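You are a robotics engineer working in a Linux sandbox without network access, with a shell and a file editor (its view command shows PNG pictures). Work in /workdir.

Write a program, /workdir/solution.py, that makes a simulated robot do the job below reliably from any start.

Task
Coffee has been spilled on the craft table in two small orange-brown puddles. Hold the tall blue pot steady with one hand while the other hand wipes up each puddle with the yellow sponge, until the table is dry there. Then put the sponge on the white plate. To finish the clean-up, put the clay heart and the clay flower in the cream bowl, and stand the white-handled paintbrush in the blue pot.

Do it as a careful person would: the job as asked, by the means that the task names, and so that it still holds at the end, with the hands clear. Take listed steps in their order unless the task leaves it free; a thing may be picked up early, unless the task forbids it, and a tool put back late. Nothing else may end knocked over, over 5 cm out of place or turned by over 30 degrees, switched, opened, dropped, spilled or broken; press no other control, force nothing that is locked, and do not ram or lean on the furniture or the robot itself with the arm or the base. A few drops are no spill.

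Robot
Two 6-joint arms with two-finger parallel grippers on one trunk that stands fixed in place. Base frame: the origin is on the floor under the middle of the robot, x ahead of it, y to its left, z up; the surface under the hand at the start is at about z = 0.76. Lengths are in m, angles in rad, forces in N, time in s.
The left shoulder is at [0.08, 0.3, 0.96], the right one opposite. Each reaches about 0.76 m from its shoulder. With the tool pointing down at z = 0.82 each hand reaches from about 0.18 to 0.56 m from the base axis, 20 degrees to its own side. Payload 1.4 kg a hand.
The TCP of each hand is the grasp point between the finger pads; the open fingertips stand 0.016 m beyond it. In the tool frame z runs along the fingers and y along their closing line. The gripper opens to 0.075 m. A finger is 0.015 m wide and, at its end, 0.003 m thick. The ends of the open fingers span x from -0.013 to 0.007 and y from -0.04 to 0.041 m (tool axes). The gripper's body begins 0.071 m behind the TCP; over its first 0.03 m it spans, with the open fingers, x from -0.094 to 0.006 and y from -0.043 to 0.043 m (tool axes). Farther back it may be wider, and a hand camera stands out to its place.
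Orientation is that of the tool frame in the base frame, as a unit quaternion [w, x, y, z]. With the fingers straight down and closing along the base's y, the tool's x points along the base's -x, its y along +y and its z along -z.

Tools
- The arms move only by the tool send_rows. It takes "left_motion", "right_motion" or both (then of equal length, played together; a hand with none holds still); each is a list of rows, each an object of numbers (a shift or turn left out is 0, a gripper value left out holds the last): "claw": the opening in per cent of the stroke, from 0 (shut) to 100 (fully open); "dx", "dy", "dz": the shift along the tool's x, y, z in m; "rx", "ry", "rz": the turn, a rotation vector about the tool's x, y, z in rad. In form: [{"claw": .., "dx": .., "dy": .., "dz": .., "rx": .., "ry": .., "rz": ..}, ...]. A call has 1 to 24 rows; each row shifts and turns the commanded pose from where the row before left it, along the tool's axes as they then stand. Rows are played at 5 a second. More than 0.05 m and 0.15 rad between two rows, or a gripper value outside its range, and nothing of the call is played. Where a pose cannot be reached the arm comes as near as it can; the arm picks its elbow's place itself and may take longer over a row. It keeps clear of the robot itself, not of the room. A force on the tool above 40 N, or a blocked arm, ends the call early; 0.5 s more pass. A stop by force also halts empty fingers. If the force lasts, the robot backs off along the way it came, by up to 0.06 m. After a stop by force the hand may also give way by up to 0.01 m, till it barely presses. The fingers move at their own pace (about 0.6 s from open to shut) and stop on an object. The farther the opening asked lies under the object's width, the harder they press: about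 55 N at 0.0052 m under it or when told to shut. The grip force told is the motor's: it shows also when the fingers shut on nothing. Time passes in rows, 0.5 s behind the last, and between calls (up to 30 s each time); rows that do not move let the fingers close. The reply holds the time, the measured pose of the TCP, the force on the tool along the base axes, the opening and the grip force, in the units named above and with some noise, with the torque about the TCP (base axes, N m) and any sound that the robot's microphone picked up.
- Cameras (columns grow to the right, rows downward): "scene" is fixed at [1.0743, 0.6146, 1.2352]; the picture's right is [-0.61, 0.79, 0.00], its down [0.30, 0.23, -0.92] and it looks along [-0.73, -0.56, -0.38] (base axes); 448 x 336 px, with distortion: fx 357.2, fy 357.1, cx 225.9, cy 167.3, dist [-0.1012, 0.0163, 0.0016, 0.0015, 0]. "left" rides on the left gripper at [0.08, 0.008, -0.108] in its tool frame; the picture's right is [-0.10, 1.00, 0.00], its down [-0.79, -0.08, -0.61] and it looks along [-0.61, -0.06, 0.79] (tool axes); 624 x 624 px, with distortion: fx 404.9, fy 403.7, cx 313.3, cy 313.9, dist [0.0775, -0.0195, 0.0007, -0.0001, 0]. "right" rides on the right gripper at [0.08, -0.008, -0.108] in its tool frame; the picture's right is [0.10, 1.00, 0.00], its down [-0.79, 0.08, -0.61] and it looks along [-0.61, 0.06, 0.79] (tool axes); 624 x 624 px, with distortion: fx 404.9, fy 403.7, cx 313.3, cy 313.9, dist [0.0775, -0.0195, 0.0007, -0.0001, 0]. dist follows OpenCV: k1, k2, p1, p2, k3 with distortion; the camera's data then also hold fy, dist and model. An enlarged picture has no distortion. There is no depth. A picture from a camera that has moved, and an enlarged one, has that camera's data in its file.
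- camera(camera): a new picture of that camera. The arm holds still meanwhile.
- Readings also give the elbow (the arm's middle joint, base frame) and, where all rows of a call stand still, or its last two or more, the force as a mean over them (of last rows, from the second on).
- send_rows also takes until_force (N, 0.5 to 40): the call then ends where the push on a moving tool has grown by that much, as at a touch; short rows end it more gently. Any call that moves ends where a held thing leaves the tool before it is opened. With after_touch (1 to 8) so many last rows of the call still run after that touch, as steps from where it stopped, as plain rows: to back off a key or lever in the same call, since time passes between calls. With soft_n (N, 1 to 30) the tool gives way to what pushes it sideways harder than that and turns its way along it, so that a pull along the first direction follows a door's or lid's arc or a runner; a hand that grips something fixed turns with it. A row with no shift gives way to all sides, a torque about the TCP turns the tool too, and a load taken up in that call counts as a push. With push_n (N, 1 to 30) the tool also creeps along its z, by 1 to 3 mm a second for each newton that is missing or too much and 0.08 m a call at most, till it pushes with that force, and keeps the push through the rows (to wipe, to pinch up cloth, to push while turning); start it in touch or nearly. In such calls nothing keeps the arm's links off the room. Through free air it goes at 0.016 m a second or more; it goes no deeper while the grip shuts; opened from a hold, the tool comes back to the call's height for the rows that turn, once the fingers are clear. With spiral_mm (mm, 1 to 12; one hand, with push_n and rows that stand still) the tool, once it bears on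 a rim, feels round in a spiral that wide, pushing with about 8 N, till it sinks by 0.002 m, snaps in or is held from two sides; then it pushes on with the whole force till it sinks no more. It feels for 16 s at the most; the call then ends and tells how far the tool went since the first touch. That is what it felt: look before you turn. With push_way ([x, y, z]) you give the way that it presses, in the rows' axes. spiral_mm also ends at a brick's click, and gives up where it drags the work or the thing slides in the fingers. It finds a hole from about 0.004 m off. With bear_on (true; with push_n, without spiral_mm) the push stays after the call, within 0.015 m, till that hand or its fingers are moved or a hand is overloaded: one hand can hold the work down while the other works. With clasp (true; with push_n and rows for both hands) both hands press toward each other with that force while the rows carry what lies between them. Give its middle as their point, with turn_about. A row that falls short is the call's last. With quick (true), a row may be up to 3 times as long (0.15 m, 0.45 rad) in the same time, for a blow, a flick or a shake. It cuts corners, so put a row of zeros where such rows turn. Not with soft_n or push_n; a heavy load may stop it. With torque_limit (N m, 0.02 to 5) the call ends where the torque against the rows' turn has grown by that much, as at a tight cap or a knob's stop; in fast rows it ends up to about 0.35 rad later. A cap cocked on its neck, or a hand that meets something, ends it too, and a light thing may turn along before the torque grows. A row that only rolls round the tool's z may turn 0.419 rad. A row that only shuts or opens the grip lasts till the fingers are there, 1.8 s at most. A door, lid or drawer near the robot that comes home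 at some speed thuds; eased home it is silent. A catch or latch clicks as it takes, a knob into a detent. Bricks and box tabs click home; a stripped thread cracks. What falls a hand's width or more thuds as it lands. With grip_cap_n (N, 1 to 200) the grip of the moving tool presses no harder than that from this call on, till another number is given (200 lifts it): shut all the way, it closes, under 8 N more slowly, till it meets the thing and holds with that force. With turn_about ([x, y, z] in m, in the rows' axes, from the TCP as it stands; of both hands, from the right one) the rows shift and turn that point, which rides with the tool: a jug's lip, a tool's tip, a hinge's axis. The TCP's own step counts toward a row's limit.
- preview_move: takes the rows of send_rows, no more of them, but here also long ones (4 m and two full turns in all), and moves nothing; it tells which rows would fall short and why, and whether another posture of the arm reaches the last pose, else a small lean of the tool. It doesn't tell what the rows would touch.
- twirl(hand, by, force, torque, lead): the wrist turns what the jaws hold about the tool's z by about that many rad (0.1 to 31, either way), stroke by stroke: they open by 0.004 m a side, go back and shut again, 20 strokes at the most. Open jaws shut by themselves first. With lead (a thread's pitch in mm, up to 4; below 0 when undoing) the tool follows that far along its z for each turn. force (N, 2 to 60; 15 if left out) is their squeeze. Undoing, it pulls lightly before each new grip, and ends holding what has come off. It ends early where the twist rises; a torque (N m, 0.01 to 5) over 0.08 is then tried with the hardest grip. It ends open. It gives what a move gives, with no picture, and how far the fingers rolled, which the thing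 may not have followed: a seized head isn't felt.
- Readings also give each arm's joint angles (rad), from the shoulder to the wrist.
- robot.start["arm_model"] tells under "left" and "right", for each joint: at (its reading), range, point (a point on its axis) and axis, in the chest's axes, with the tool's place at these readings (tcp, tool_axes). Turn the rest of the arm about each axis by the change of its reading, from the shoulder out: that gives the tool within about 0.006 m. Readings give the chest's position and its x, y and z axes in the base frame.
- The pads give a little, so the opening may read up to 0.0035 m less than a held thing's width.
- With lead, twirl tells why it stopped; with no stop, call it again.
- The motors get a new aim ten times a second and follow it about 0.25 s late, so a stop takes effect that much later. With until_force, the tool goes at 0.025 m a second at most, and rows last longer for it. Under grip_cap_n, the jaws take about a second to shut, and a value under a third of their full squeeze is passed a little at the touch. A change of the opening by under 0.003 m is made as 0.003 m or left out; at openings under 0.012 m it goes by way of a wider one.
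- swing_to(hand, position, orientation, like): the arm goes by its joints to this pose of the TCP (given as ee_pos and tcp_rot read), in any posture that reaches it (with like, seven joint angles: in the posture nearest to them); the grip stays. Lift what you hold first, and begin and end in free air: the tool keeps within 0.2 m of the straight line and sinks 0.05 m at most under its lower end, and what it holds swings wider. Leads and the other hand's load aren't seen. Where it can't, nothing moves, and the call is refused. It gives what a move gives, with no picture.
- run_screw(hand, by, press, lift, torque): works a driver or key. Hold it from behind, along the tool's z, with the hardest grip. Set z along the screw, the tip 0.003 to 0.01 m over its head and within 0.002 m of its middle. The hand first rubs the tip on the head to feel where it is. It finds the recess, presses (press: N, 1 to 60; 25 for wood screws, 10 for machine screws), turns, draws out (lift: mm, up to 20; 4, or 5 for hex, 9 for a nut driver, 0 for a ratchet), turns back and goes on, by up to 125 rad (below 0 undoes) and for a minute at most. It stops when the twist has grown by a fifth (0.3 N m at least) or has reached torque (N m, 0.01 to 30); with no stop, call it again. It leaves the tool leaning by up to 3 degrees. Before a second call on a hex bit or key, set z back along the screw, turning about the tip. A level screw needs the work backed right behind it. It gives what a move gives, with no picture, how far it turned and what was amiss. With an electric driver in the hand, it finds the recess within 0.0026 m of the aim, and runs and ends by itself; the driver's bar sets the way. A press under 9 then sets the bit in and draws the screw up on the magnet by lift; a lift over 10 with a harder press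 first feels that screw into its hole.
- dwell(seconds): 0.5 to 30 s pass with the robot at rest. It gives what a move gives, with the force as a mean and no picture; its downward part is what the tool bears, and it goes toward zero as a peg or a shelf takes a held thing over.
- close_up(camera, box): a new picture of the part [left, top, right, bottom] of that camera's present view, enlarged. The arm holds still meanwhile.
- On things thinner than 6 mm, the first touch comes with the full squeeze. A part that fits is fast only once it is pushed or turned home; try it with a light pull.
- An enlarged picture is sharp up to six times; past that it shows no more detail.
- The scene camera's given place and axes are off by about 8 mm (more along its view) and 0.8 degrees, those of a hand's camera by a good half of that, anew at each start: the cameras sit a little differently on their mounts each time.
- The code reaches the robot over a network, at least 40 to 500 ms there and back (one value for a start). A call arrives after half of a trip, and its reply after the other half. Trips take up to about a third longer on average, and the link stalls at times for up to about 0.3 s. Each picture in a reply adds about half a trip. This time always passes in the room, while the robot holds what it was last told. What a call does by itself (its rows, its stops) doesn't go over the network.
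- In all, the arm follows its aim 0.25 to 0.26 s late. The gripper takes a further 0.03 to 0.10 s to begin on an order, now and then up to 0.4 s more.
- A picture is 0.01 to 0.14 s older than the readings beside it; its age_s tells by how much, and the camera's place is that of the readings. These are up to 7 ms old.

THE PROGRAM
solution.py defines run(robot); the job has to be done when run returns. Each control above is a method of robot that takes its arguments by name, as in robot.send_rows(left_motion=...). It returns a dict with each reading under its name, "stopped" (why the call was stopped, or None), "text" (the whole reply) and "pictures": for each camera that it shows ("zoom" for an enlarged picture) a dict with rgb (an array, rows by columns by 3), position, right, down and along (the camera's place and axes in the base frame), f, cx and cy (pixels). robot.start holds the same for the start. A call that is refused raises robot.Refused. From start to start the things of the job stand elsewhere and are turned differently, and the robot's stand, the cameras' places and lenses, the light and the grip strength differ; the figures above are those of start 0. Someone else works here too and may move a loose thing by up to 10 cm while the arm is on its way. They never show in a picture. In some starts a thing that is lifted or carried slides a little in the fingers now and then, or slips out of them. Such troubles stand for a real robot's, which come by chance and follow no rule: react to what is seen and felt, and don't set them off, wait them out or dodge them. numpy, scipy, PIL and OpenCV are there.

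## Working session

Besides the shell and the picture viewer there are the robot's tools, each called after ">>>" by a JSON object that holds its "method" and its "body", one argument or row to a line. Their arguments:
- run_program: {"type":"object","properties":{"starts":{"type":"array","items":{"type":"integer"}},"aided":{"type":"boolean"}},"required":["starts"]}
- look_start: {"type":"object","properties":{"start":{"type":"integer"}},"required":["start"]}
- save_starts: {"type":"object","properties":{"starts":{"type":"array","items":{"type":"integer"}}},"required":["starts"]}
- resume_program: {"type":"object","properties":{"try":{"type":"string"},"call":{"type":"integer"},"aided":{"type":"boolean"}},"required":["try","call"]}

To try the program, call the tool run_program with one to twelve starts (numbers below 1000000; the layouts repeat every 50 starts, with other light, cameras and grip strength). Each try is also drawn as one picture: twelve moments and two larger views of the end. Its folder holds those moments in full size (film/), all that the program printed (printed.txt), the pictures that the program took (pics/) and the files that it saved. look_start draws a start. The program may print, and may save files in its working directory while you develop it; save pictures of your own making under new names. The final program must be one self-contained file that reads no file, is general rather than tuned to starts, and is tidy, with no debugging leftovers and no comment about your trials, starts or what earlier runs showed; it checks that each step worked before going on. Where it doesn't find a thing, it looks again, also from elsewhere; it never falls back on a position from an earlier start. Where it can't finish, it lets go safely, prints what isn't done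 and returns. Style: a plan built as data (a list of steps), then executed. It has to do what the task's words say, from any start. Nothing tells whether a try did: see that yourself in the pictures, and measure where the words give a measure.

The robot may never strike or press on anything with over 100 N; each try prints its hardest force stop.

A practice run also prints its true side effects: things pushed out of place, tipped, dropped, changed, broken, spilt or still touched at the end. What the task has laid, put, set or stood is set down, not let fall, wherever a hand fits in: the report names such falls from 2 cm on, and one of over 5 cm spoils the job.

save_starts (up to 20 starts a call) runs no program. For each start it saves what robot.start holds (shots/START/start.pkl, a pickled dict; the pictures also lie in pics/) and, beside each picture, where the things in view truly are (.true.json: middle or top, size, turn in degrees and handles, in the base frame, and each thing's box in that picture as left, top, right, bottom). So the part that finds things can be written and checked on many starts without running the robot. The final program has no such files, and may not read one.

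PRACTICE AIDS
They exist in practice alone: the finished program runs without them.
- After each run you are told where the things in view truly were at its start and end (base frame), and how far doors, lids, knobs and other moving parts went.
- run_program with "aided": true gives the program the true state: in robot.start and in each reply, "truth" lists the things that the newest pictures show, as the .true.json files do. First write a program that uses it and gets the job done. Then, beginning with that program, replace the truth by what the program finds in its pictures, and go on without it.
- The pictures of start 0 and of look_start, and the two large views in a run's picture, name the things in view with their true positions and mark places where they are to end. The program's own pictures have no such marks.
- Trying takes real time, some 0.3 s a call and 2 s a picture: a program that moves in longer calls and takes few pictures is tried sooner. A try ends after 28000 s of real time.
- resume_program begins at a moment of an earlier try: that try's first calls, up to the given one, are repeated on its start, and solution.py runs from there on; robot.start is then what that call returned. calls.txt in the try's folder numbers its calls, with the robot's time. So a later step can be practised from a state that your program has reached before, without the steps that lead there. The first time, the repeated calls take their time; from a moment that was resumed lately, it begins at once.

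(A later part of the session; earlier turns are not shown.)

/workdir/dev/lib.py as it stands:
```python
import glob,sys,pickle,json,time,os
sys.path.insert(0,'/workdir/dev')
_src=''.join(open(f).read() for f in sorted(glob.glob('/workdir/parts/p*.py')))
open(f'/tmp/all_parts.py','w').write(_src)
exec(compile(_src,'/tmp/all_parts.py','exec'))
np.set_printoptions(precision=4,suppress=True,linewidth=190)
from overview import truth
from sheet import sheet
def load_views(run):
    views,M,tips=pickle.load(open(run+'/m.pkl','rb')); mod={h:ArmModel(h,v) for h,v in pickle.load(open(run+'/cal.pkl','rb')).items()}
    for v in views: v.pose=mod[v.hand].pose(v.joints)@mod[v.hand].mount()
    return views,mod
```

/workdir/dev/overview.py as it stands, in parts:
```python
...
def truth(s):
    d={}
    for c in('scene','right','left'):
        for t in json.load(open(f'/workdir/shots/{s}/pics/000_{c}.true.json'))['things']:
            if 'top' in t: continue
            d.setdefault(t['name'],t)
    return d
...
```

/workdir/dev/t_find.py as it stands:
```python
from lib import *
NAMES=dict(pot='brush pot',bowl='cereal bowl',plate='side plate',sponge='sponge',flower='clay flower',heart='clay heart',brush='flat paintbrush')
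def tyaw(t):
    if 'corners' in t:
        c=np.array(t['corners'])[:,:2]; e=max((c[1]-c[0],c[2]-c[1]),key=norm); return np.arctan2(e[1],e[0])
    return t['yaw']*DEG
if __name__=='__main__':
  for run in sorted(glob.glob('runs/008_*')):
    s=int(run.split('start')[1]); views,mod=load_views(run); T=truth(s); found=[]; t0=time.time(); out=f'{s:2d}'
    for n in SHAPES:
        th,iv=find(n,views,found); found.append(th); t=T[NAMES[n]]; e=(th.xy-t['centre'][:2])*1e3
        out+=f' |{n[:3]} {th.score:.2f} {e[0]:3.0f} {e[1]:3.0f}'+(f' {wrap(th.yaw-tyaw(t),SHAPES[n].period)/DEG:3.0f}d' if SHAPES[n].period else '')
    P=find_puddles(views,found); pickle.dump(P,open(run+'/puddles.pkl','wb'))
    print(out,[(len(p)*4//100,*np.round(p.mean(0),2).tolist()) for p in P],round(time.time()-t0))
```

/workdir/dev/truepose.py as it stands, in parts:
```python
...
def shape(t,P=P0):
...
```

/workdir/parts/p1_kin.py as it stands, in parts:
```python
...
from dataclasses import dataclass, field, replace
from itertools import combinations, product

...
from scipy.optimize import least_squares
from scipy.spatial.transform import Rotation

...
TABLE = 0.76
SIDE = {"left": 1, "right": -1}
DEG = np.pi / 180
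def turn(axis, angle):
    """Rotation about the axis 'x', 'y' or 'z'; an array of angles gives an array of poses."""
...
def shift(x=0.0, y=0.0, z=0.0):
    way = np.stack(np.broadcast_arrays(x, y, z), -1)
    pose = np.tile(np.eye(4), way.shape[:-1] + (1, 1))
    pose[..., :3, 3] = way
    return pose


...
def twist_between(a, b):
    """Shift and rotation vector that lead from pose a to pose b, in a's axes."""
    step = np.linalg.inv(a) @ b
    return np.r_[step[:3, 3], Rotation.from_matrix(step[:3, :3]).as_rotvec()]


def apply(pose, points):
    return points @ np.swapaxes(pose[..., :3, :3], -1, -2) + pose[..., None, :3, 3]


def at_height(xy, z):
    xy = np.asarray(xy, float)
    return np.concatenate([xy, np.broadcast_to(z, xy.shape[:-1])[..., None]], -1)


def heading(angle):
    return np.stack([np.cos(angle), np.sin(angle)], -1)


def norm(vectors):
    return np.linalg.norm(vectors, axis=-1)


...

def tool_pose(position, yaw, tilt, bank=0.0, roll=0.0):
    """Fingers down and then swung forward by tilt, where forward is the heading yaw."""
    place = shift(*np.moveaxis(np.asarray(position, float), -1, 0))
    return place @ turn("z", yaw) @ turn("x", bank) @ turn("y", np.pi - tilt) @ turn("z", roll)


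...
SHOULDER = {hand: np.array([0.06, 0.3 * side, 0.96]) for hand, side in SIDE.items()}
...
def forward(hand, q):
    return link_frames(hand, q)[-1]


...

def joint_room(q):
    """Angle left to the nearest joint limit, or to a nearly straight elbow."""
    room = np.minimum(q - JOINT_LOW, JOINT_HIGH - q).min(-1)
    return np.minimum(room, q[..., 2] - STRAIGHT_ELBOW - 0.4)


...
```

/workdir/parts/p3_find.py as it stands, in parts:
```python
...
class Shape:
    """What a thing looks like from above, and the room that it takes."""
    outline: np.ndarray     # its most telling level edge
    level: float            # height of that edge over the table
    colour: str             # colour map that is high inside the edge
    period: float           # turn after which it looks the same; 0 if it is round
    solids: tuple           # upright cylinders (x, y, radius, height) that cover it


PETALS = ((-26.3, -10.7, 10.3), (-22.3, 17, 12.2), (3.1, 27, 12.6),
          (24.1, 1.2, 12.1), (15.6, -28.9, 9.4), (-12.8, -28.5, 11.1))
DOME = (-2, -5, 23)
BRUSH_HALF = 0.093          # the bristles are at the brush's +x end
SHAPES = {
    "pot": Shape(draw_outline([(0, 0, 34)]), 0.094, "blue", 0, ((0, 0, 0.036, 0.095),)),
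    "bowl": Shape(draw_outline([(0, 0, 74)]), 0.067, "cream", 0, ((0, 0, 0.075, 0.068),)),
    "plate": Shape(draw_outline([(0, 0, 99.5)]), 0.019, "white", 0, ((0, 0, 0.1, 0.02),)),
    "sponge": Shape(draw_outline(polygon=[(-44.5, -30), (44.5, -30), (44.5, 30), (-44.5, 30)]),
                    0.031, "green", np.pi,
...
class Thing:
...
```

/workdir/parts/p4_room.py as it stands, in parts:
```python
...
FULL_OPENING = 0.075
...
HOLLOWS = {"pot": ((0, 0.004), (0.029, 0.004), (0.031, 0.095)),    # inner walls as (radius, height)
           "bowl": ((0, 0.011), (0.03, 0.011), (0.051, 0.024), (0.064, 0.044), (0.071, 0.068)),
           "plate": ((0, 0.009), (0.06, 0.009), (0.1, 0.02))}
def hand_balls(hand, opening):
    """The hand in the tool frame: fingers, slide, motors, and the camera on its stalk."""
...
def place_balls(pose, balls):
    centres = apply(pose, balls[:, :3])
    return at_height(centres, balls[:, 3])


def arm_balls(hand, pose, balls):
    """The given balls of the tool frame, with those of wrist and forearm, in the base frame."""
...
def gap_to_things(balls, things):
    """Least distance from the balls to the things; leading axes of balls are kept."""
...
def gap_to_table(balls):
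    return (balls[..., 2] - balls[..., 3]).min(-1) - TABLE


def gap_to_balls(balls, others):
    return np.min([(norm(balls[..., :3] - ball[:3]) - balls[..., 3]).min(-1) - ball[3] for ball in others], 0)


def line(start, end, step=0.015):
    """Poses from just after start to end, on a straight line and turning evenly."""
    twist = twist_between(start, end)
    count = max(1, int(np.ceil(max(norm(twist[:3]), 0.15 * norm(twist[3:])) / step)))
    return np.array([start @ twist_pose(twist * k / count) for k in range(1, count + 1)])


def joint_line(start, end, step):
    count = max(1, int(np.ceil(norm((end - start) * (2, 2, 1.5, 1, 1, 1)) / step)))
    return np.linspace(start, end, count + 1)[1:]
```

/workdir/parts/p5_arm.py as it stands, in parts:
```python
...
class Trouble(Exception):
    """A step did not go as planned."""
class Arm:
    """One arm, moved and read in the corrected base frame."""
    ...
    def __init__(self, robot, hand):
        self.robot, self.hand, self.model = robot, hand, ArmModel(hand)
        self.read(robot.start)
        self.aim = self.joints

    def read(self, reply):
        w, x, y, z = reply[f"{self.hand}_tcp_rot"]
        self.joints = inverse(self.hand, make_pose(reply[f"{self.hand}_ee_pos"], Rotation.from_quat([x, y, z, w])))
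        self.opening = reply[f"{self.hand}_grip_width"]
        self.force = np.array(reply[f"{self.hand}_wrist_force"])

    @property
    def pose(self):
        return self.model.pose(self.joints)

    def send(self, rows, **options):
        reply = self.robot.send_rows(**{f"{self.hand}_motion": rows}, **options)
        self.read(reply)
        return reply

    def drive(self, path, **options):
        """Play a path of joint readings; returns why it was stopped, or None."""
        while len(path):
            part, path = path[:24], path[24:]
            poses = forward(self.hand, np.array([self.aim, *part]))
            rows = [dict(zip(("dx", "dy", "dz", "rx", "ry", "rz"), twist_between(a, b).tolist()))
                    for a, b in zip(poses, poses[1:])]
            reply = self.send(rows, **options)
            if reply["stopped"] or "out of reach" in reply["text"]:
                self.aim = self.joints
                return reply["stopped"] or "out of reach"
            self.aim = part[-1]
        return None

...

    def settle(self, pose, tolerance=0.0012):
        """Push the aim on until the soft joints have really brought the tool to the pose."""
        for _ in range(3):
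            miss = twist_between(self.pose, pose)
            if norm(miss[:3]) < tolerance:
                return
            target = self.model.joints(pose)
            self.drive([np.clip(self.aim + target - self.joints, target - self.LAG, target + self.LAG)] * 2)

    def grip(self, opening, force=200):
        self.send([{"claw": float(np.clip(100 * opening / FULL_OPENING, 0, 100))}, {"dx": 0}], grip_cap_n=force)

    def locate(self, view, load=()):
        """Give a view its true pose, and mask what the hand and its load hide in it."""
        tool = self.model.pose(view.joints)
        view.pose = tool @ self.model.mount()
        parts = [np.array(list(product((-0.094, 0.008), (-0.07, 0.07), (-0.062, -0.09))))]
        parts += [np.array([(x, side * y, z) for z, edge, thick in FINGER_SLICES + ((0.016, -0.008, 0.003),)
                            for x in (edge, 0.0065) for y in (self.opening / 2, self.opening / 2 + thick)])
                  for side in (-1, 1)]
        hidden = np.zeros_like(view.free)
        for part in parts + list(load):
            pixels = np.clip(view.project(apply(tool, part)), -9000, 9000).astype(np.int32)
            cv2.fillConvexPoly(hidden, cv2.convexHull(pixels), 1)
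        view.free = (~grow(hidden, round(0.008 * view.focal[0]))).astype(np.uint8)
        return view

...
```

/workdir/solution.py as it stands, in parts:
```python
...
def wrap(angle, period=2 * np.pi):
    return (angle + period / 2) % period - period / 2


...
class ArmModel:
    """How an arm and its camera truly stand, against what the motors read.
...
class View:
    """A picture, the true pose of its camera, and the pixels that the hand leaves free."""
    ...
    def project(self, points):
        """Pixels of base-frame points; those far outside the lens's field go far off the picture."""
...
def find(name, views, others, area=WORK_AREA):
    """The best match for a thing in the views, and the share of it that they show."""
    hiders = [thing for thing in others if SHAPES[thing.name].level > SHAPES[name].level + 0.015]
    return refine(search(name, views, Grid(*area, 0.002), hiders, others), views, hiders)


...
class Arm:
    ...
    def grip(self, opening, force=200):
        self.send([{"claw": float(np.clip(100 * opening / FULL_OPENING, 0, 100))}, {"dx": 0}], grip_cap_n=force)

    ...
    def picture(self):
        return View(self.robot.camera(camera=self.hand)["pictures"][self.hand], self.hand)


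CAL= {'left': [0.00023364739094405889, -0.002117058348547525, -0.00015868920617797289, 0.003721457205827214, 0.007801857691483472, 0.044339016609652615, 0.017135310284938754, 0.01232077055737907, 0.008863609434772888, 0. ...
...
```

View /tmp/a.png

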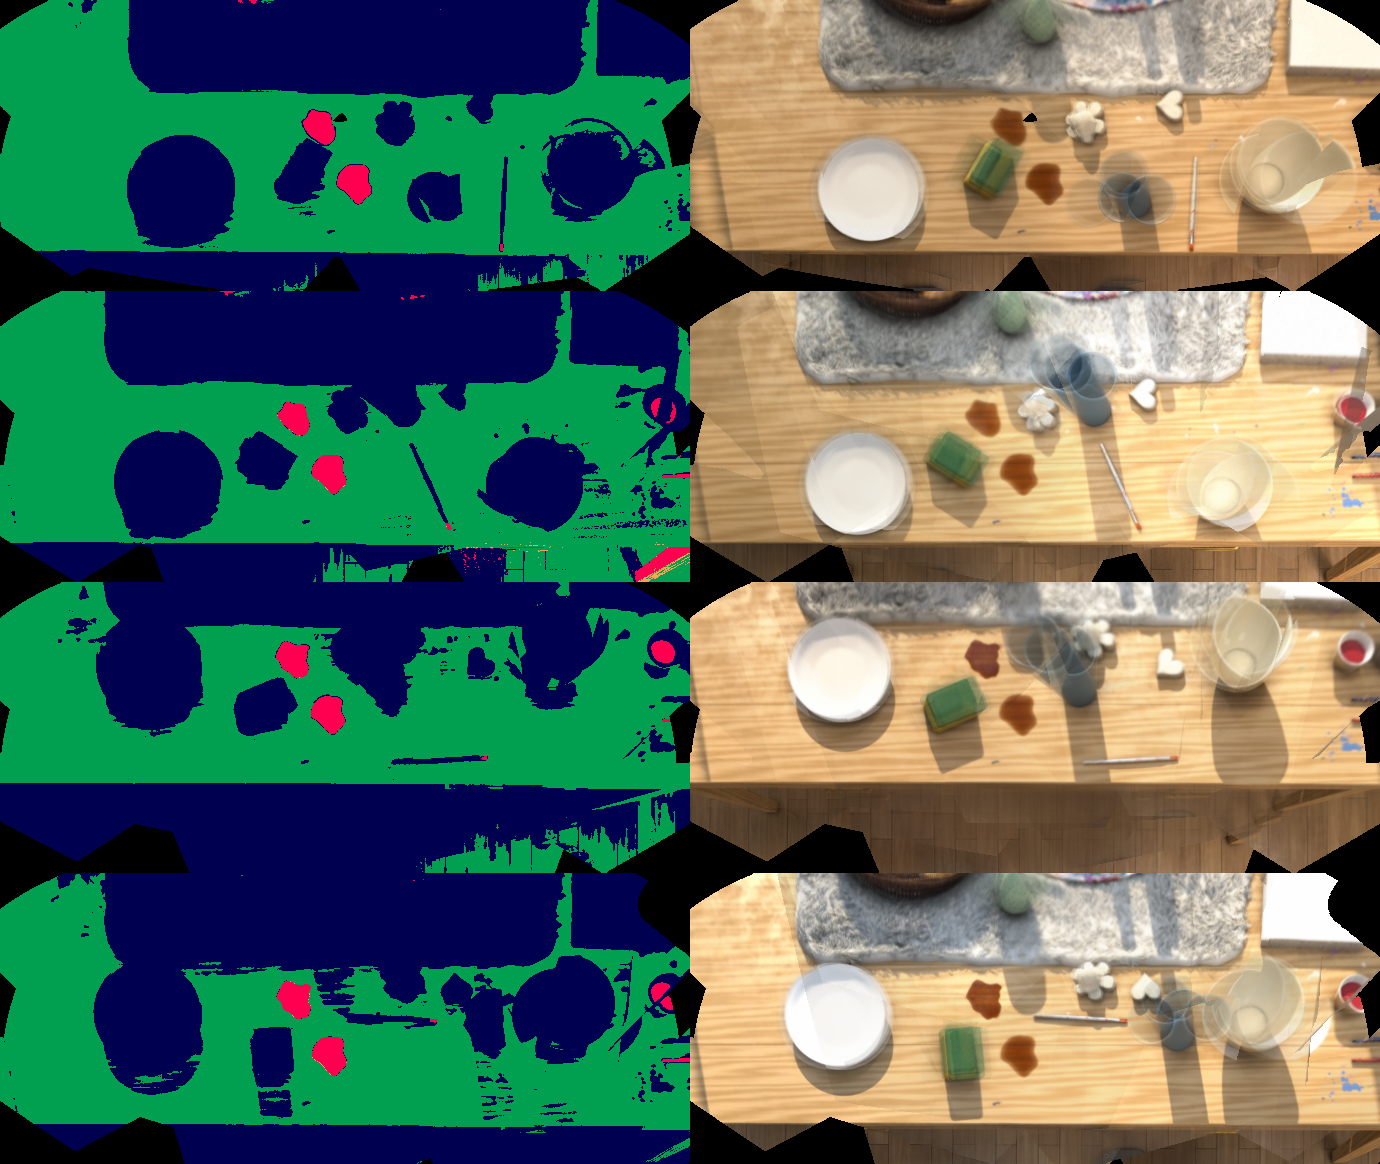

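```bash
cd /workdir && python3 - <<'E'
s=open('parts/p5_arm.py').read()
s=s.replace('''        self.aim = self.joints

    def read''','''        self.aim = self.joints
        self.grasp = None

    def read''')
s=s.replace('''    def send(self, rows''','''    @property
    def balls(self):
        balls = hand_balls(self.hand, self.opening)
        return np.vstack([balls, at_height(self.grasp.load, 0.0)]) if self.grasp else balls

    def send(self, rows''')
a=s.index('    def settle'); b=s.index('    def grip')
s=s[:a]+'''    def slide(self, pose, step=0.008):
        """Go straight to the pose, keeping the lead that the aim now has over the soft joints."""
        lead = np.clip(self.aim - self.joints, -self.LAG, self.LAG)
        self.drive(self.model.joints(line(self.pose, pose, step)) + lead)

    def settle(self, pose, tolerance=0.0015):
        for _ in range(3):
            if norm(twist_between(self.pose, pose)[:3]) > tolerance:
                self.slide(pose)

'''+s[b:]
a=s.index('    def drive'); b=s.index('    def slide')
s=s[:a]+'''    def drive(self, path):
        """Play a path of joint readings."""
        while len(path):
            part, path = path[:24], path[24:]
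            poses = forward(self.hand, np.array([self.aim, *part]))
            self.aim = part[-1]
            self.send([dict(zip(("dx", "dy", "dz", "rx", "ry", "rz"), twist_between(a, b).tolist()))
                       for a, b in zip(poses, poses[1:])])

    def follow(self, *poses, step=0.012):
        """Lead the aim through the poses on straight lines."""
        corners = [self.model.pose(self.aim), *poses]
        self.drive(self.model.joints(np.vstack([line(a, b, step) for a, b in zip(corners, corners[1:])])))

'''+s[b:]
s=s.replace('''        self.read(reply)
        return reply
''','''        self.read(reply)
        if reply["stopped"] or "out of reach" in reply["text"]:
            self.aim = self.joints
            raise Trouble(reply["stopped"] or f"the {self.hand} hand fell short")
''')
s=s.replace("def locate(self, view, load=()):","def locate(self, view):").replace("for part in parts + list(load):","for part in parts + ([self.grasp.load] if self.grasp else []):")
open('parts/p5_arm.py','w').write(s)
s=open('parts/p3_find.py').read()
s=s.replace('''that cover it


PETALS''','''that cover it

    @property
    def points(self):
        return np.vstack([at_height(self.outline[::4], z) for z in (0.0, self.level)])


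PETALS''')
open('parts/p3_find.py','w').write(s)
s=open('parts/p1_kin.py').read()
s=s.replace("from itertools","from functools import lru_cache\nfrom itertools")
s=s.replace('''def tool_pose(''','''def every(*choices):
    """All combinations of the choices, as one array for each of them."""
    return np.array(list(product(*choices)), float).T


def tool_pose(''')
s=s.replace('''def joint_room(''','''def azimuth(hand, point):
    return np.arctan2(point[1] - SHOULDER[hand][1], point[0] - SHOULDER[hand][0])


def joint_room(''')
open('parts/p1_kin.py','w').write(s)
E
cat > parts/p6_plan.py <<'E'
# -------------------------------------------------------------------------- grasps

PAD = np.array([(x, 0, 0.016 - up) for up in np.arange(0, 0.04, 0.001)
                for x in np.arange(0.0065, -0.008 - 0.8 * up, -0.001)])


@dataclass(frozen=True)
class Handling:
    """How a thing is taken between the fingers."""
    tips: float         # height of the fingertips over the table
    top: float          # height up to which the pads touch it
    force: float
    most_lean: float    # of the fingers' broad side towards the table


HANDLING = {"pot": Handling(0.072, 0.095, 20, 10 * DEG),
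            "sponge": Handling(0.011, 0.032, 20, 20 * DEG),
            "heart": Handling(0.001, 0.012, 30, 25 * DEG),
            "flower": Handling(0.001, 0.013, 45, 15 * DEG),
            "brush": Handling(0.0, 0.007, 45, 30 * DEG)}


@dataclass(eq=False)
class Grasp:
    name: str
    hold: np.ndarray    # the tool's pose in the thing's frame
    width: float
    cost: float

    @property
    def opening(self):
        return min(self.width + 0.026, FULL_OPENING)

    @property
    def load(self):
        """Points of the held thing in the tool frame."""
        return apply(np.linalg.inv(self.hold), SHAPES[self.name].points)


def rim_pinches(outline):
    """Pinches of a flat thing's rim that still hold when they are aimed some millimetres off."""
    rim = np.vstack([outline + (np.roll(outline, 1, 0) - outline) * k / 8 for k in range(8)])
    offsets = np.arange(-0.04, 0.04, 0.001)
    for angle in np.arange(0, np.pi, 5 * DEG):
        axes = turn("z", angle)[:2, :2]
        along, across = (rim @ axes).T
        touched = abs(across - offsets[:, None]) < 0.006
        high, low = np.where(touched, along, -1).argmax(1), np.where(touched, along, 1).argmin(1)
        width = along[high] - along[low]
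        chord = np.arctan2(across[high] - across[low], width)
        slant = np.max([abs(chord + np.arctan(np.gradient(along[end], offsets))) for end in (high, low)], 0)
        fails = (slant > 25 * DEG) | (width > 0.066) | (width < 0.04)
        leeway = abs(offsets[:, None] - offsets[fails]).min(1)
        k = leeway.argmax()
        if leeway[k] > 0.0045:
            middle = axes @ (along[low[k]] + width[k] / 2, offsets[k])
            yield *middle, angle, width[k], 0.008 / leeway[k] + slant[k] + 0.005 / (FULL_OPENING - width[k])


def pinches(name):
    """Where a thing can be pinched, in its own frame: x, y, closing direction, width and cost."""
    if name == "pot":
        return [(*0.033 * heading(angle), angle, 0.005, 0) for angle in np.arange(0, 2 * np.pi, 15 * DEG)]
    if name == "sponge":
        return [(x, 0, np.pi / 2, 0.06, 25 * abs(x)) for x in (-0.012, 0, 0.012)]
    if name == "brush":
        return [(x, 0, np.pi / 2, 0.007, 10 * abs(x - 0.03)) for x in (-0.02, 0, 0.02, 0.035, 0.05)]
    return list(rim_pinches(SHAPES[name].outline))


@lru_cache
def grasps(name):
    handling, found = HANDLING[name], []
    places = pinches(name)
    for tilt in np.arange(-handling.most_lean, 46 * DEG, 5 * DEG):
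        pad = apply(tool_pose((0, 0, 0), 0, tilt), PAD)
        rise = handling.tips - pad[:, 2].min()
        back = pad[pad[:, 2] + rise < handling.top, 0].mean()
        found += [Grasp(name, shift(x, y) @ turn("z", angle + side) @ tool_pose((-back, 0, rise), 0, tilt),
                        width, cost + 0.5 * tilt**2)
                  for x, y, angle, width, cost in places for side in (-np.pi / 2, np.pi / 2)]
    return found


# ------------------------------------------------------------------------- targets

@dataclass
class Target:
    """Ways to bring a held thing somewhere: for each, the thing's poses in order, and a cost."""
    ways: np.ndarray
    costs: np.ndarray


def tightness(gap):
    """The cost of passing something this closely."""
    return np.where(gap > 0.003, 0.008 / np.clip(gap, 0.003, 0.04) - 0.2, np.inf)


def lowered(poses, height):
    """Ways that come straight down on each of the poses from this height."""
    return shift(z=np.linspace(height, 0, 4)) @ poses[:, None]


def lying_in(name, dish, layer):
    """The thing laid in the middle of a dish, on a layer of what lies there already."""
    yaw, tip_x, tip_y = every(np.arange(0, 360, 15) * DEG, (-0.15, 0, 0.15), (-0.15, 0, 0.15))
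    poses = turn("x", tip_x) @ turn("y", tip_y) @ turn("z", yaw)
    points, wall = apply(poses, SHAPES[name].points), np.array(HOLLOWS[dish.name])
    floor = np.maximum(np.interp(norm(points[..., :2]), *wall.T), wall[0, 1] + layer)
    rest = shift(*dish.xy, TABLE + (floor - points[..., 2]).max(1)) @ poses
    return Target(lowered(rest, wall[-1, 1] + 0.015 - layer), 4 * np.hypot(tip_x, tip_y))


def standing_in(pot):
    """The brush stood on its handle's end on the pot's floor, leaning a little."""
    toward, lean, spin = every(np.arange(0, 360, 45), (8, 16), np.arange(0, 360, 15)) * DEG
    foot = shift(*pot.xy, TABLE + HOLLOWS["pot"][0][1]) @ turn("z", toward) @ shift(-0.045 * np.tan(lean))
    rest = foot @ turn("y", lean - np.pi / 2) @ turn("x", spin) @ shift(BRUSH_HALF, 0, -SHAPES["brush"].level)
    return Target(lowered(rest, 0.115), 1.5 * lean)


def wiping(puddle, things):
    """The sponge set down at one corner of a puddle and led round it, over all of its edge."""
    ways, costs = [], []
    for yaw, margin in product(np.arange(0, 360, 10) * DEG, (0.008, 0.016)):
        local = puddle @ turn("z", yaw)[:2, :2]
        half = np.maximum(np.ptp(local, axis=0) / 2 + margin - SHAPES["sponge"].outline.max(0), (0.003, 0.015))
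        corners = (local.min(0) + local.max(0)) / 2 + half * [(-1, -1), (-1, -1), (-1, 1), (1, 1), (1, -1)]
        ways.append(turn("z", yaw) @ shift(*corners.T, TABLE + np.r_[0.03, np.zeros(4)]))
        costs.append(0.008 / margin)
    gap = gap_to_things(place_balls(np.array(ways), at_height(SHAPES["sponge"].points, 0.0)), things).min(1)
    return Target(np.array(ways), costs + tightness(gap + 0.003))


# ------------------------------------------------------------------------ planning

class Job:
    """The arms, what is known about the table, and how to get about on it."""

    def __init__(self, robot):
        self.robot = robot
        self.arms = {hand: Arm(robot, hand) for hand in SIDE}
        self.things = {}            # what stands on the table itself
        self.puddles = []
        self.bare = None            # x from the table's front edge to the mat

    def other(self, arm):
        return next(other for other in self.arms.values() if other is not arm)

    def besides(self, *names):
        return [thing for thing in self.things.values() if thing.name not in names]

    def gap(self, arm, poses, balls, ignore=None):
        """How far the arm stays from everything at these tool poses; fingertips may touch the table."""
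        placed, other = arm_balls(arm.hand, poses, balls), self.other(arm)
        x, _, z, radius = np.moveaxis(placed, -1, 0)
        over_table = np.where(radius > 0.004, z - TABLE, 1)
        over_mat = np.maximum(self.bare[1] + 0.005 - x, z - TABLE - 0.005)
        return np.min([(np.minimum(over_table, over_mat) - radius).min(-1),
                       gap_to_things(placed, self.besides(ignore)),
                       gap_to_balls(placed, arm_balls(other.hand, other.pose, other.balls)) - 0.015], 0)

    def way_costs(self, arm, ways, balls, limits, ignore=None):
        """The cost of each way of tool poses; infinite if it is blocked or costs more than its limit."""
        room = joint_room(arm.model.joints(ways)).min(1)
        costs = np.where(room > 0.05, 0.06 / np.clip(room, 0.05, 0.6) - 0.1, np.inf)
        open_ways = costs < limits
        if open_ways.any():
            costs[open_ways] += tightness(self.gap(arm, ways[open_ways], balls, ignore).min(1))
        return np.where(costs < limits, costs, np.inf)

    def best_way(self, arm, grasp, target, limit=np.inf):
        """The cost and the tool poses of the best way to a target with this grasp."""
        ways = target.ways @ grasp.hold
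        costs = target.costs + self.way_costs(arm, ways, hand_balls(arm.hand, grasp.opening),
                                              min(limit, 99) - target.costs, grasp.name)
        return costs.min(), ways[costs.argmin()]

    def best_grasp(self, thing, arms, targets):
        """The cost, arm and grasp with which a thing is best taken and brought to all the targets."""
        options = []
        for arm in arms:
            ways = approach(thing.pose @ np.array([grasp.hold for grasp in grasps(thing.name)]))
            balls = hand_balls(arm.hand, max(grasp.opening for grasp in grasps(thing.name)))
            costs = self.way_costs(arm, ways, balls, np.inf, thing.name)
            options += [(cost + grasp.cost, arm, grasp) for cost, grasp in zip(costs, grasps(thing.name))]
        best = (np.inf, None, None)
        for cost, arm, grasp in sorted(options, key=lambda option: option[0]):
            for k, target in enumerate(targets):
                least = sum(later.costs.min() for later in targets[k:])
                if cost + least + 0.1 >= best[0]:
                    break
                cost += self.best_way(arm, grasp, target, best[0] - cost)[0]
            else:
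                best = min(best, (cost, arm, grasp), key=lambda option: option[0])
        return best

    def route(self, arm, goal):
        """Joint readings to pass on the shortest clear way to a tool pose."""
        balls, ends = arm.balls, np.array([arm.aim, arm.model.joints(goal)])

        def room_at(joints):
            poses = arm.model.pose(joints)
            return poses[:, :3, 3], np.minimum(self.gap(arm, poses, balls), gap_to_table(place_balls(poses, balls)))

        def detours(pose):
            up, back, tilt = every((0.04, 0.09, 0.15), (0, 0.07), (0, 0.4))
            frame = shift(*pose[:3, 3]) @ turn("z", azimuth(arm.hand, pose[:3, 3]))
            joints = arm.model.joints(frame @ shift(-back, 0, up) @ turn("y", -tilt) @ np.linalg.inv(frame) @ pose)
            return list(joints[joint_room(joints) > 0.03])

        @lru_cache(None)
        def clear(a, b, margin):
            places, gaps = room_at(joint_line(nodes[a], nodes[b], 0.05))
            near_ends = end_gaps - 0.002 + 0.15 * norm(places[:, None] - end_places)
            return (gaps > np.minimum(near_ends.min(1), margin)).all()

        end_places, end_gaps = room_at(ends)
        outward = [ends[0], *detours(arm.model.pose(ends[0])), arm.model.joints(rest_pose(arm.hand))]
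        nodes = outward + detours(goal) + [ends[1]]
        routes = [(0, a, b, len(nodes) - 1) for a in range(len(outward)) for b in range(len(outward), len(nodes))]
        routes.sort(key=lambda route: joint_distance(np.diff([nodes[k] for k in route], axis=0)).sum())
        for margin, route in product((0.028, 0.012), routes):
            if all(clear(a, b, margin) for a, b in zip(route, route[1:])):
                return [nodes[k] for k in sorted(set(route))]
        raise Trouble(f"the {arm.hand} arm has no clear way")

    def move(self, arm, goal):
        corners = self.route(arm, goal)
        step = 0.08 if arm.grasp else 0.12
        arm.drive(np.vstack([[*joint_line(a, b, step), b] for a, b in zip(corners, corners[1:])]))


def rest_pose(hand):
    return tool_pose((0.3, 0.36 * SIDE[hand], 0.98), 0.25 * SIDE[hand], 5 * DEG)


def approach(poses):
    """Ways down to each grasping pose, from where the hand's camera sees what lies under the fingers."""
    hover = shift(z=0.045) @ poses @ shift(0.01, 0, -0.015)
    return np.stack([hover, shift(z=0.025) @ poses, poses], -3)


E
python3 - <<'E'
s=open('/workdir/parts/p4_room.py').read()
s=s.replace('''def joint_line(start, end, step):
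    count = max(1, int(np.ceil(norm((end - start) * (2, 2, 1.5, 1, 1, 1)) / step)))''','''def joint_distance(change):
    return norm(change * (2, 2, 1.5, 1, 1, 1))


def joint_line(start, end, step):
    count = max(1, int(np.ceil(joint_distance(end - start) / step)))''')
s=s.replace('''    return np.min([(norm(balls[..., :3] - ball[:3]) - balls[..., 3]).min(-1) - ball[3] for ball in others], 0)
''','''    """Least distance from the balls to other balls, up to 0.06 m."""
    flat = balls.reshape(-1, 4)
    gap = np.full(len(flat), 0.06)
    near = np.isfinite(cKDTree(others[:, :3]).query(flat[:, :3], distance_upper_bound=0.15)[0])
    for ball in others:
        gap[near] = np.minimum(gap[near], norm(flat[near, :3] - ball[:3]) - flat[near, 3] - ball[3])
    return gap.reshape(balls.shape[:-1]).min(-1)
''').replace('''    for ball in others:
        gap[near] = np.minimum(gap[near], norm(flat[near, :3] - ball[:3]) - flat[near, 3] - ball[3])
''','''    gap[near] = (cdist(flat[near, :3], others[:, :3]) - others[:, 3]).min(1) - flat[near, 3]
''')
open('/workdir/parts/p4_room.py','w').write(s)
s=open('/workdir/parts/p1_kin.py').read()
s=s.replace("from scipy.spatial.transform","from scipy.spatial import cKDTree\nfrom scipy.spatial.distance import cdist\nfrom scipy.spatial.transform")
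open('/workdir/parts/p1_kin.py','w').write(s)
E
cat > dev/t_plan.py <<'E'
from t_find import *
P0=pickle.load(open('runs/008_start26/puddles.pkl','rb'))
class FakeRobot:
    def __init__(s,n): s.start=pickle.load(open(f'shots/{n}/start.pkl','rb'))
def stand(s):
    T=truth(s); d=T.get('red paint dish')
    if d: return np.array(d['centre'][:2])-(.55,-.63)
    return np.array([np.clip(np.ceil((max(T[NAMES[n]]['centre'][0]+r for n,r in(('heart',.028),('flower',.036),('sponge',.15)))-.625)/.05)*.05,0,.1),0 if T['sponge']['centre'][1]>.125 else -.05])
def make_job(s):
    job=Job(FakeRobot(s)); T=truth(s); d=stand(s)
    job.things={n:Thing(n,np.array(T[NAMES[n]]['centre'][:2]),tyaw(T[NAMES[n]]) if SHAPES[n].period else 0.) for n in SHAPES}
    job.puddles=[p+d for p in P0]; job.bare=(.295+d[0],.612+d[0])
    for a in job.arms.values(): put(a,rest_pose(a.hand))
    return job
def put(a,pose): a.joints=a.aim=a.model.joints(pose)
def desc(r):
    c,a,g=r
    return 'NONE      ' if a is None else f'{a.hand[0]}{c:4.1f} t{np.degrees(np.arcsin(-g.hold[2,0])):3.0f}'
if __name__=='__main__':
  for s in map(int,sys.argv[1:]) if sys.argv[1:] else range(40):
    job=make_job(s); A=list(job.arms.values()); th=job.things; out=f'{s:2d}'
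    for n,tg in(('sponge',lambda:[wiping(p,job.besides('sponge')) for p in job.puddles[::-1]]+[lying_in('sponge',th['plate'],0)]),('pot',lambda:[]),('heart',lambda:[lying_in('heart',th['bowl'],0)]),('flower',lambda:[lying_in('flower',th['bowl'],.012)]),('brush',lambda:[standing_in(th['pot'])])):
        t0=time.time(); r=job.best_grasp(th[n],A[1:] if n=='pot' else A,tg()); out+=f' |{n[:3]} {desc(r)} {time.time()-t0:4.1f}s'
        if r[1] is None: out+='['+desc(job.best_grasp(th[n],A,[]))+']'
        if n!='pot': del th[n]
    print(out,flush=True)
E
timeout 550 python3 dev/t_plan.py
```

```text
 0 |spo l 1.7 t 30  0.3s |pot r 0.0 t 10  0.1s |hea r 5.0 t 20  1.0s |flo r 2.6 t 30  1.1s |bru r 0.7 t 25  0.1s
 1 |spo l 1.9 t 40  0.2s |pot r 0.0 t 10  0.0s |hea r 6.2 t 30  0.5s |flo r 2.9 t 30  0.6s |bru r 0.7 t 25  0.0s
 2 |spo l 1.7 t 25  0.3s |pot r 0.0 t 15  0.0s |hea r 5.1 t 25  0.9s |flo r 3.9 t 20  0.0s |bru r 0.5 t -5  0.0s
 3 |spo l 2.2 t 25  0.4s |pot r 0.1 t 25  0.0s |hea r 5.6 t 15  0.2s |flo r 4.1 t 40  0.6s |bru r 0.8 t 20  0.1s
 4 |spo l 1.8 t 35  0.2s |pot r 0.0 t 10  0.0s |hea r 6.6 t 40  0.2s |flo r 3.1 t 30  0.4s |bru NONE        0.0s[r 0.8 t 40]
 5 |spo l 1.9 t 40  0.2s |pot r 0.0 t 10  0.0s |hea r 6.7 t 40  0.2s |flo r 3.0 t 35  0.2s |bru r 4.3 t  5  0.1s
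 6 |spo l 2.2 t 45  0.1s |pot r 0.0 t 10  0.0s |hea r 5.5 t 40  0.3s |flo r 3.7 t 35  0.1s |bru r 0.7 t 20  0.1s
 7 |spo l 1.9 t 35  0.2s |pot r 0.0 t 10  0.0s |hea r 4.2 t 25  1.9s |flo r 3.9 t 40  0.1s |bru r 1.1 t  0  0.1s
 8 |spo l 2.1 t 40  0.1s |pot r 0.1 t 20  0.0s |hea r 4.5 t 40  0.3s |flo r 3.6 t 40  0.1s |bru r 2.2 t 10  0.1s
 9 |spo l 1.8 t 35  0.2s |pot r 0.0 t 15  0.0s |hea NONE        0.9s[r 1.4 t 30] |flo r 2.8 t 30  0.4s |bru r 0.5 t  0  0.0s
10 |spo l 1.8 t 35  0.2s |pot r 0.0 t 15  0.0s |hea NONE        0.5s[r 2.6 t 35] |flo r 3.1 t 35  0.3s |bru r 0.5 t  0  0.0s
11 |spo l 1.7 t 30  0.4s |pot r 0.0 t 10  0.0s |hea r 4.1 t 20  8.1s |flo r 2.8 t 30  0.6s |bru r 0.7 t 25  0.1s
12 |spo l 1.9 t 40  0.3s |pot r 0.0 t 10  0.0s |hea NONE        2.2s[r 1.4 t 30] |flo r 2.8 t 40  0.6s |bru r 0.6 t  5  0.0s
13 |spo l 2.4 t 45  0.1s |pot r 0.1 t 20  0.0s |hea NONE        0.1s[r 2.8 t 40] |flo r 5.7 t 45  0.0s |bru r 0.9 t 35  0.0s
14 |spo l 1.7 t 25  0.3s |pot r 0.0 t 10  0.0s |hea r 5.7 t 25  2.4s |flo r 2.9 t 30  0.9s |bru r 0.5 t  0  0.0s
15 |spo l 2.4 t 45  0.1s |pot r 0.0 t 15  0.0s |hea r 5.4 t 40  0.4s |flo r 3.3 t 40  0.2s |bru r 0.9 t  0  0.0s
16 |spo l 2.0 t 40  0.1s |pot r 0.2 t 30  0.0s |hea NONE        0.3s[r 1.5 t 45] |flo NONE        0.0s[NONE      ] |bru r 0.5 t  0  0.0s
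17 |spo l 1.8 t 35  0.2s |pot r 0.0 t 10  0.0s |hea r 5.3 t 40  0.7s |flo r 2.7 t 25  0.5s |bru r 0.5 t  0  0.0s
18 |spo l 3.1 t 35  0.3s |pot r 0.1 t 20  0.0s |hea r 4.8 t 35  1.3s |flo NONE        0.0s[l 2.7 t 45] |bru r 0.5 t  0  0.0s
19 |spo l 1.9 t 40  0.2s |pot r 0.0 t 10  0.0s |hea r 6.3 t 40  0.4s |flo r 3.0 t 25  0.5s |bru NONE        0.0s[r 1.2 t -5]
20 |spo l 1.7 t 30  0.3s |pot r 0.0 t 10  0.0s |hea r 5.1 t 20  0.9s |flo r 2.5 t 25  1.8s |bru NONE        0.0s[r 0.8 t 40]
21 |spo l 1.7 t 30  0.2s |pot r 0.1 t 20  0.0s |hea NONE        0.3s[r 2.7 t 40] |flo NONE        0.0s[NONE      ] |bru r 1.4 t 15  0.1s
22 |spo l 2.2 t 45  0.1s |pot r 0.1 t 20  0.0s |hea NONE        0.2s[r 2.3 t 45] |flo NONE        0.0s[NONE      ] |bru r 0.5 t  0  0.0s
23 |spo l 2.0 t 40  0.3s |pot r 0.0 t 10  0.0s |hea r 5.2 t 35  0.8s |flo r 3.0 t 35  0.5s |bru r 0.7 t 25  0.1s
24 |spo l 2.2 t 45  0.1s |pot r 0.0 t 10  0.1s |hea r 5.4 t 40  0.2s |flo r 2.5 t 30  0.5s |bru r 1.6 t 10  0.1s
25 |spo l 1.7 t 30  0.2s |pot r 0.0 t 15  0.0s |hea r 5.3 t 35  0.4s |flo r 3.9 t 35  0.2s |bru r 0.8 t 25  0.1s
26 |spo l 1.7 t 25  0.4s |pot r 0.0 t 10  0.0s |hea r 6.8 t 25  2.2s |flo r 2.9 t 25  0.7s |bru r 0.8 t -5  0.0s
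27 |spo l 1.9 t 40  0.2s |pot r 0.0 t 10  0.0s |hea r 5.8 t 25  0.5s |flo r 2.9 t 30  0.2s |bru r 0.9 t 40  0.0s
28 |spo l 1.9 t 40  0.2s |pot r 0.1 t 15  0.0s |hea r 5.4 t 30  0.3s |flo NONE        0.0s[NONE      ] |bru r 0.7 t  5  0.0s
29 |spo l 2.2 t 40  0.1s |pot r 0.0 t 10  0.0s |hea r 5.7 t 40  0.3s |flo r 3.0 t 40  0.1s |bru r 1.8 t 15  0.1s
30 |spo l 1.9 t 40  0.2s |pot r 0.1 t 20  0.0s |hea NONE        1.6s[r 1.2 t 25] |flo NONE        0.0s[NONE      ] |bru r 0.5 t  0  0.0s
31 |spo NONE        0.0s[l 0.2 t  0] |pot r 0.1 t 25  0.0s |hea NONE        0.2s[r 2.5 t 45] |flo r 5.1 t 35  0.0s |bru r 0.9 t 30  0.1s
32 |spo l 1.8 t 30  0.3s |pot r 0.0 t 10  0.0s |hea NONE        0.3s[r 2.8 t 15] |flo r 3.6 t 35  0.2s |bru r 0.5 t  0  0.0s
33 |spo l 2.3 t 45  0.1s |pot r 0.2 t 30  0.0s |hea NONE        0.1s[r 1.9 t 45] |flo r 4.8 t 45  0.0s |bru r 0.5 t  0  0.0s
34 |spo l 1.7 t 25  0.5s |pot r 0.0 t 10  0.0s |hea r 6.2 t 15  0.5s |flo r 2.9 t 35  0.9s |bru r 0.9 t-20  0.0s
35 |spo l 1.9 t 35  0.2s |pot r 0.0 t 15  0.0s |hea r 5.2 t 35  0.7s |flo r 3.7 t 45  0.1s |bru r 0.7 t 25  0.1s
36 |spo l 1.8 t 35  0.2s |pot r 0.0 t 10  0.0s |hea r 4.8 t 30  1.3s |flo r 2.9 t 30  0.3s |bru r 2.2 t 10  0.1s
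37 |spo NONE        0.0s[l 0.0 t 10] |pot r 0.1 t 20  0.0s |hea r 5.4 t 35  0.4s |flo r 3.4 t 40  0.2s |bru r 2.0 t 15  0.1s
38 |spo l 2.1 t 40  0.1s |pot r 0.1 t 30  0.0s |hea r 5.8 t 45  0.2s |flo r 4.5 t 40  0.1s |bru NONE        0.0s[r 1.0 t 30]
39 |spo l 1.9 t 40  0.2s |pot r 0.0 t 15  0.0s |hea r 4.3 t 35  3.1s |flo r 3.6 t 35  0.2s |bru r 0.5 t  0  0.0s
```

```bash
cd /workdir && python3 - <<'E'
s=open('parts/p6_plan.py').read()
s=s.replace('''    @property
    def load(self):''','''    @property
    def release(self):
        return min(self.width + 0.01, FULL_OPENING)

    @property
    def load(self):''').replace("hand_balls(arm.hand, grasp.opening),\n","hand_balls(arm.hand, grasp.release),\n")
open('parts/p6_plan.py','w').write(s)
E
sed -i 's/p\[1-5\]/p[1-6]/' dev/mk.sh
cat > dev/e7.py <<'E'
NAMES=dict(pot='brush pot',bowl='cereal bowl',plate='side plate',sponge='sponge',flower='clay flower',heart='clay heart',brush='flat paintbrush')
def tyaw(t):
    if 'corners' in t:
        c=np.array(t['corners'])[:,:2]; e=max((c[1]-c[0],c[2]-c[1]),key=norm); return np.arctan2(e[1],e[0])
    return t['yaw']*DEG
def setup(robot):
    job=Job(robot)
    for h,a in job.arms.items(): a.model=ArmModel(h,np.array(CAL[h]))
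    job.things={n:Thing(n,np.array(v[:2]),v[2]) for n,v in TH.items()}; job.puddles=[np.array(p) for p in PUD]; job.bare=BARE
    return job
def zoom(robot,p,half):
    p=np.array(p); v=View(robot.start['pictures']['scene']); u=v.project(p); k=half*v.focal[0]/norm(p-v.pose[:3,3]); robot.close_up(camera='scene',box=[max(0,int(u[0]-k)),max(0,int(u[1]-k)),min(448,int(u[0]+k)),min(336,int(u[1]+k))])
def take(job,name,arms,targets,lift=True):
    th=job.things[name]; c,arm,g=job.best_grasp(th,arms,targets); print('TAKE',name,c,g.width,np.degrees(np.arcsin(-g.hold[2,0])),g.hold[:3,3])
    job.move(arm,approach(th.pose@g.hold)[0]); arm.grip(g.opening)
    v=arm.locate(arm.picture()); t2,iv=find(name,[v],job.besides(name),(th.xy-.13,th.xy+.13)); print(th,t2,iv)
    if norm(t2.xy-th.xy)<.015: t2.yaw=th.yaw+wrap(t2.yaw-th.yaw,SHAPES[name].period or 1); th=job.things[name]=t2
    W=approach(th.pose@g.hold); arm.follow(W[1]); arm.settle(W[1],.003); arm.slide(W[2]); arm.settle(W[2],.002); print('miss',(arm.pose-W[2])[:3,3])
    arm.grip(0,HANDLING[name].force); zoom(job.robot,arm.pose[:3,3],.07)
    if lift:
        arm.grasp=g; del job.things[name]; arm.follow(W[1],W[0],step=.008); arm.picture(); print(job.robot.truth.get(NAMES[name]))
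    return arm,W
def put(job,arm,target):
    g=arm.grasp; c,W=job.best_way(arm,g,target); print('PUT',c); job.move(arm,W[0]); arm.picture(); zoom(job.robot,arm.pose[:3,3],.12); print(job.robot.truth.get(NAMES[g.name]),(arm.pose@np.linalg.inv(g.hold))[:3,3])
    arm.follow(*W[1:-1]); arm.slide(W[-1]); arm.settle(W[-1],.003);print('miss',(arm.pose-W[-1])[:3,3]); arm.picture(); print(job.robot.truth.get(NAMES[g.name])); arm.grip(g.release); arm.grasp=None
    arm.follow(W[-1]@shift(z=-.06) if g.name=='brush' else W[0]); arm.picture(); print(job.robot.truth.get(NAMES[g.name]))
def run(robot):
    job=setup(robot); L,R=job.arms.values(); th=job.things
    job.move(R,rest_pose('right'))
    take(job,'sponge',[L],[wiping(p,job.besides('sponge')) for p in job.puddles]+[lying_in('sponge',th['plate'],0)])
    _,PW=take(job,'pot',[R],[],False)
    for p,depth in zip(job.puddles,(.008,.016)):
        c,W=job.best_way(L,L.grasp,wiping(p,job.besides())); job.move(L,W[0]); D=shift(z=-depth)@W
        for k in range(4):
            L.follow(D[1],step=.008)
            if k: L.follow(*D[2:],D[1],step=.008)
            if k==1: zoom(robot,[*p.mean(0),.77],.08); print(robot.truth['sponge'])
            L.follow(W[0],shift(z=.06)@W[0]@shift(z=-.03)); L.picture()
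    R.grip(.03); R.follow(PW[1],PW[0])
    put(job,L,lying_in('sponge',th['plate'],0)); job.move(L,rest_pose('left'))
    for n,t in(('heart',lying_in('heart',th['bowl'],.004)),('flower',lying_in('flower',th['bowl'],.013)),('brush',standing_in(th['pot']))):
        take(job,n,[R],[t]); put(job,R,t)
    job.move(R,rest_pose('right'))
E
cat > dev/mk.sh <<'E'
# usage: mk.sh "experiment files" start
cd /workdir; (cat parts/p[1-6]*.py; python3 -c "
import sys; sys.path.insert(0,'dev')
from t_plan import *
j=make_job($2)
print('CAL=',{h:v.tolist() for h,v in pickle.load(open('runs/008_start$2/cal.pkl','rb')).items()})
print('TH=',{n:[*t.xy.tolist(),float(t.yaw)] for n,t in j.things.items()}); print('BARE=',[float(b) for b in j.bare]); print('PUD=',[p[::3].round(3).tolist() for p in j.puddles])"; for e in $1; do cat dev/$e.py; done; cat dev/rec.py) > solution.py
E
sh dev/mk.sh e7 26; python3 -c "import solution"
```

```text
(no output)
```

>>> {"method": "run_program", "body": {
  "starts": [26],
  "aided": true
}}

```text
start 26: the program ran to its end; ended at 271 s after 139 calls; force stops 0; side effects: none; picture: runs/011_start26/film.png
truly, at the start (base frame, m): brush pot middle [0.481, -0.293, 0.808], turned 32.0 degrees; sponge middle [0.436, 0.142, 0.776]; side plate middle [0.507, 0.379, 0.77], turned -81.0 degrees; clay heart middle [0.572, -0.231, 0.766], turned 93.0 degrees; cereal bowl middle [0.498, -0.433, 0.794], turned 89.0 degrees; clay flower middle [0.581, -0.13, 0.777], turned 180.0 degrees; flat paintbrush middle [0.512, -0.1, 0.764], turned -93.0 degrees; brush pot top [0.481, -0.293, 0.764], turned 32.0 degrees; fine paintbrush middle [0.43, -0.733, 0.764], turned -89.0 degrees; red paint dish middle [0.55, -0.63, 0.773],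 turned 180.0 degrees; wide paintbrush middle [0.47, -0.733, 0.764], turned -89.0 degrees
truly, at the end (base frame, m): brush pot middle [0.481, -0.292, 0.808], turned 33.0 degrees; sponge middle [0.505, 0.38, 0.782]; side plate middle [0.507, 0.379, 0.77], turned -81.0 degrees; clay heart middle [0.503, -0.426, 0.774], turned 134.0 degrees; cereal bowl middle [0.498, -0.433, 0.794], turned 89.0 degrees; clay flower middle [0.502, -0.434, 0.798], turned 149.0 degrees; flat paintbrush middle [0.502, -0.289, 0.844], turned 6.0 degrees; brush pot top [0.481, -0.292, 0.764], turned 33.0 degrees; right table drawer middle [0.529, -0.34, 0.653], slid to 0.0 (shut 0.0, open 0.33); red paint dish middle [0.55, -0.63, 0.773], turned 180.0 degrees; fine paintbrush middle [0.43, -0.733, 0.764], turned -89.0 degrees
truly, parts that move: right table drawer slides from 0 (shut) to 330 (open) mm: 0 at the start, 0 to 0 on the way, 0 at the end; left table drawer slides from 0 (shut) to 330 (open) mm: 0 at the start, 0 to 0 on the way, 0 at the end; silver bottle flip lid turns from 0 (shut) to 150 (open) degrees: -0 at the start, -0 to -0 on the way, -0 at the end; raw sienna bottle flip lid turns from 0 (shut) to 150 (open) degrees: 0 at the start, 0 to 0 on the way, 0 at the end; snow white bottle flip lid turns from 0 (shut) to 150 (open) degrees: -0 at the start, -0 to -0 on the way, -0 at the end
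4 227.7 r n=2 [0.515, -0.1195, 0.8483] F [1.6, 0.6, 1.3] w 0.0334 0.1 {'grip_cap_n': 200}  
Thing(name='brush', xy=array([ 0.512, -0.1  ]), yaw=-1.6231562043547265, score=1.0) Thing(name='brush', xy=array([ 0.5096, -0.1024]), yaw=np.float64(4.663030571874426), score=np.float64(0.6810423813022359)) 0.8070259
  #116 230.2 r n=4 [0.513, -0.1299, 0.8128] F [2.2, 0.1, 1.1] w 0.0334 0.1   
  #117 231.2 r n=1 [0.5089, -0.1308, 0.8038] F [-4.9, -0.7, 0.4] w 0.0334 0.0   
  #118 232.2 r n=1 [0.5092, -0.131, 0.8048] F [-5.9, -1.4, -0.9] w 0.0334 0.0   
  #119 233.6 r n=3 [0.514, -0.1297, 0.786] F [-3.7, -0.5, 1.3] w 0.0334 0.0   
  #120 234.7 r n=1 [0.5128, -0.1294, 0.7829] F [-1.8, -0.8, 1.5] w 0.0334 0.0   
miss [0.0011 0.0009 0.0009]
  #121 236.7 r n=2 [0.5127, -0.1296, 0.7828] F [-1.1, -0.9, 2.2] w 0.0061 47.2 {'grip_cap_n': 45}  
  #123 239.6 r n=9 [0.507, -0.1231, 0.834] F [0.8, -1.1, -1.5] w 0.0061 47.4   
{'name': 'flat paintbrush', 'centre': [0.506, -0.095, 0.813], 'size': [0.186, 0.007, 0.007], 'yaw': -93.0, 'tilt': 1, 'foot_top_z': [0.809, 0.818]}
PUT 0.3571396698382254
  #125 245.6 r n=24 [0.5257, -0.1998, 0.9604] F [4.3, 0.7, 0.3] w 0.0061 46.9   
  #126 251.0 r n=23 [0.4684, -0.2855, 1.0279] F [0.0, 0.0, 1.7] w 0.0061 47.6   
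{'name': 'flat paintbrush', 'centre': [0.488, -0.296, 0.971], 'size': [0.186, 0.007, 0.007], 'yaw': 0.0, 'tilt': 84, 'foot_top_z': [0.878, 1.064]} [ 0.4912 -0.2976  0.9753]
  #129 254.2 r n=8 [0.4705, -0.2847, 0.9502] F [-0.1, 0.0, 3.4] w 0.0061 47.4   
  #130 256.2 r n=6 [0.4685, -0.2848, 0.911] F [-3.3, -0.2, 4.7] w 0.0061 47.2   
  #131 257.2 r n=1 [0.469, -0.286, 0.9105] F [-1.7, -0.7, 5.9] w 0.0061 47.3   
  #132 258.2 r n=1 [0.47, -0.2851, 0.9104] F [-3.7, -0.9, 2.8] w 0.0061 47.1   
  #133 259.2 r n=1 [0.47, -0.2846, 0.9101] F [-3.1, -0.3, 6.8] w 0.0061 47.8   
miss [0.0012 0.0003 0.0026]
{'name': 'flat paintbrush', 'centre': [0.49, -0.296, 0.857], 'size': [0.186, 0.007, 0.007], 'yaw': 0.0, 'tilt': 84, 'foot_top_z': [0.764, 0.95]}
  #135 260.9 r n=2 [0.4671, -0.2856, 0.9025] F [-0.9, 0.2, 2.4] w 0.0172 0.1 {'grip_cap_n': 200}  
  #136 262.9 r n=6 [0.4206, -0.2538, 0.9169] F [2.7, 0.4, -2.2] w 0.0172 0.1   
{'name': 'flat paintbrush', 'centre': [0.502, -0.289, 0.844], 'size': [0.186, 0.007, 0.007], 'yaw': 6.0, 'tilt': 74, 'foot_top_z': [0.763, 0.926]}
  #138 268.9 r n=24 [0.3543, -0.3627, 0.944] F [-4.8, 1.5, -3.4] w 0.0172 0.1   
  #139 270.9 r n=6 [0.299, -0.3652, 0.9746] F [0.0, 0.4, -1.5] w 0.0172 0.0   
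cpu 5.197200625
```

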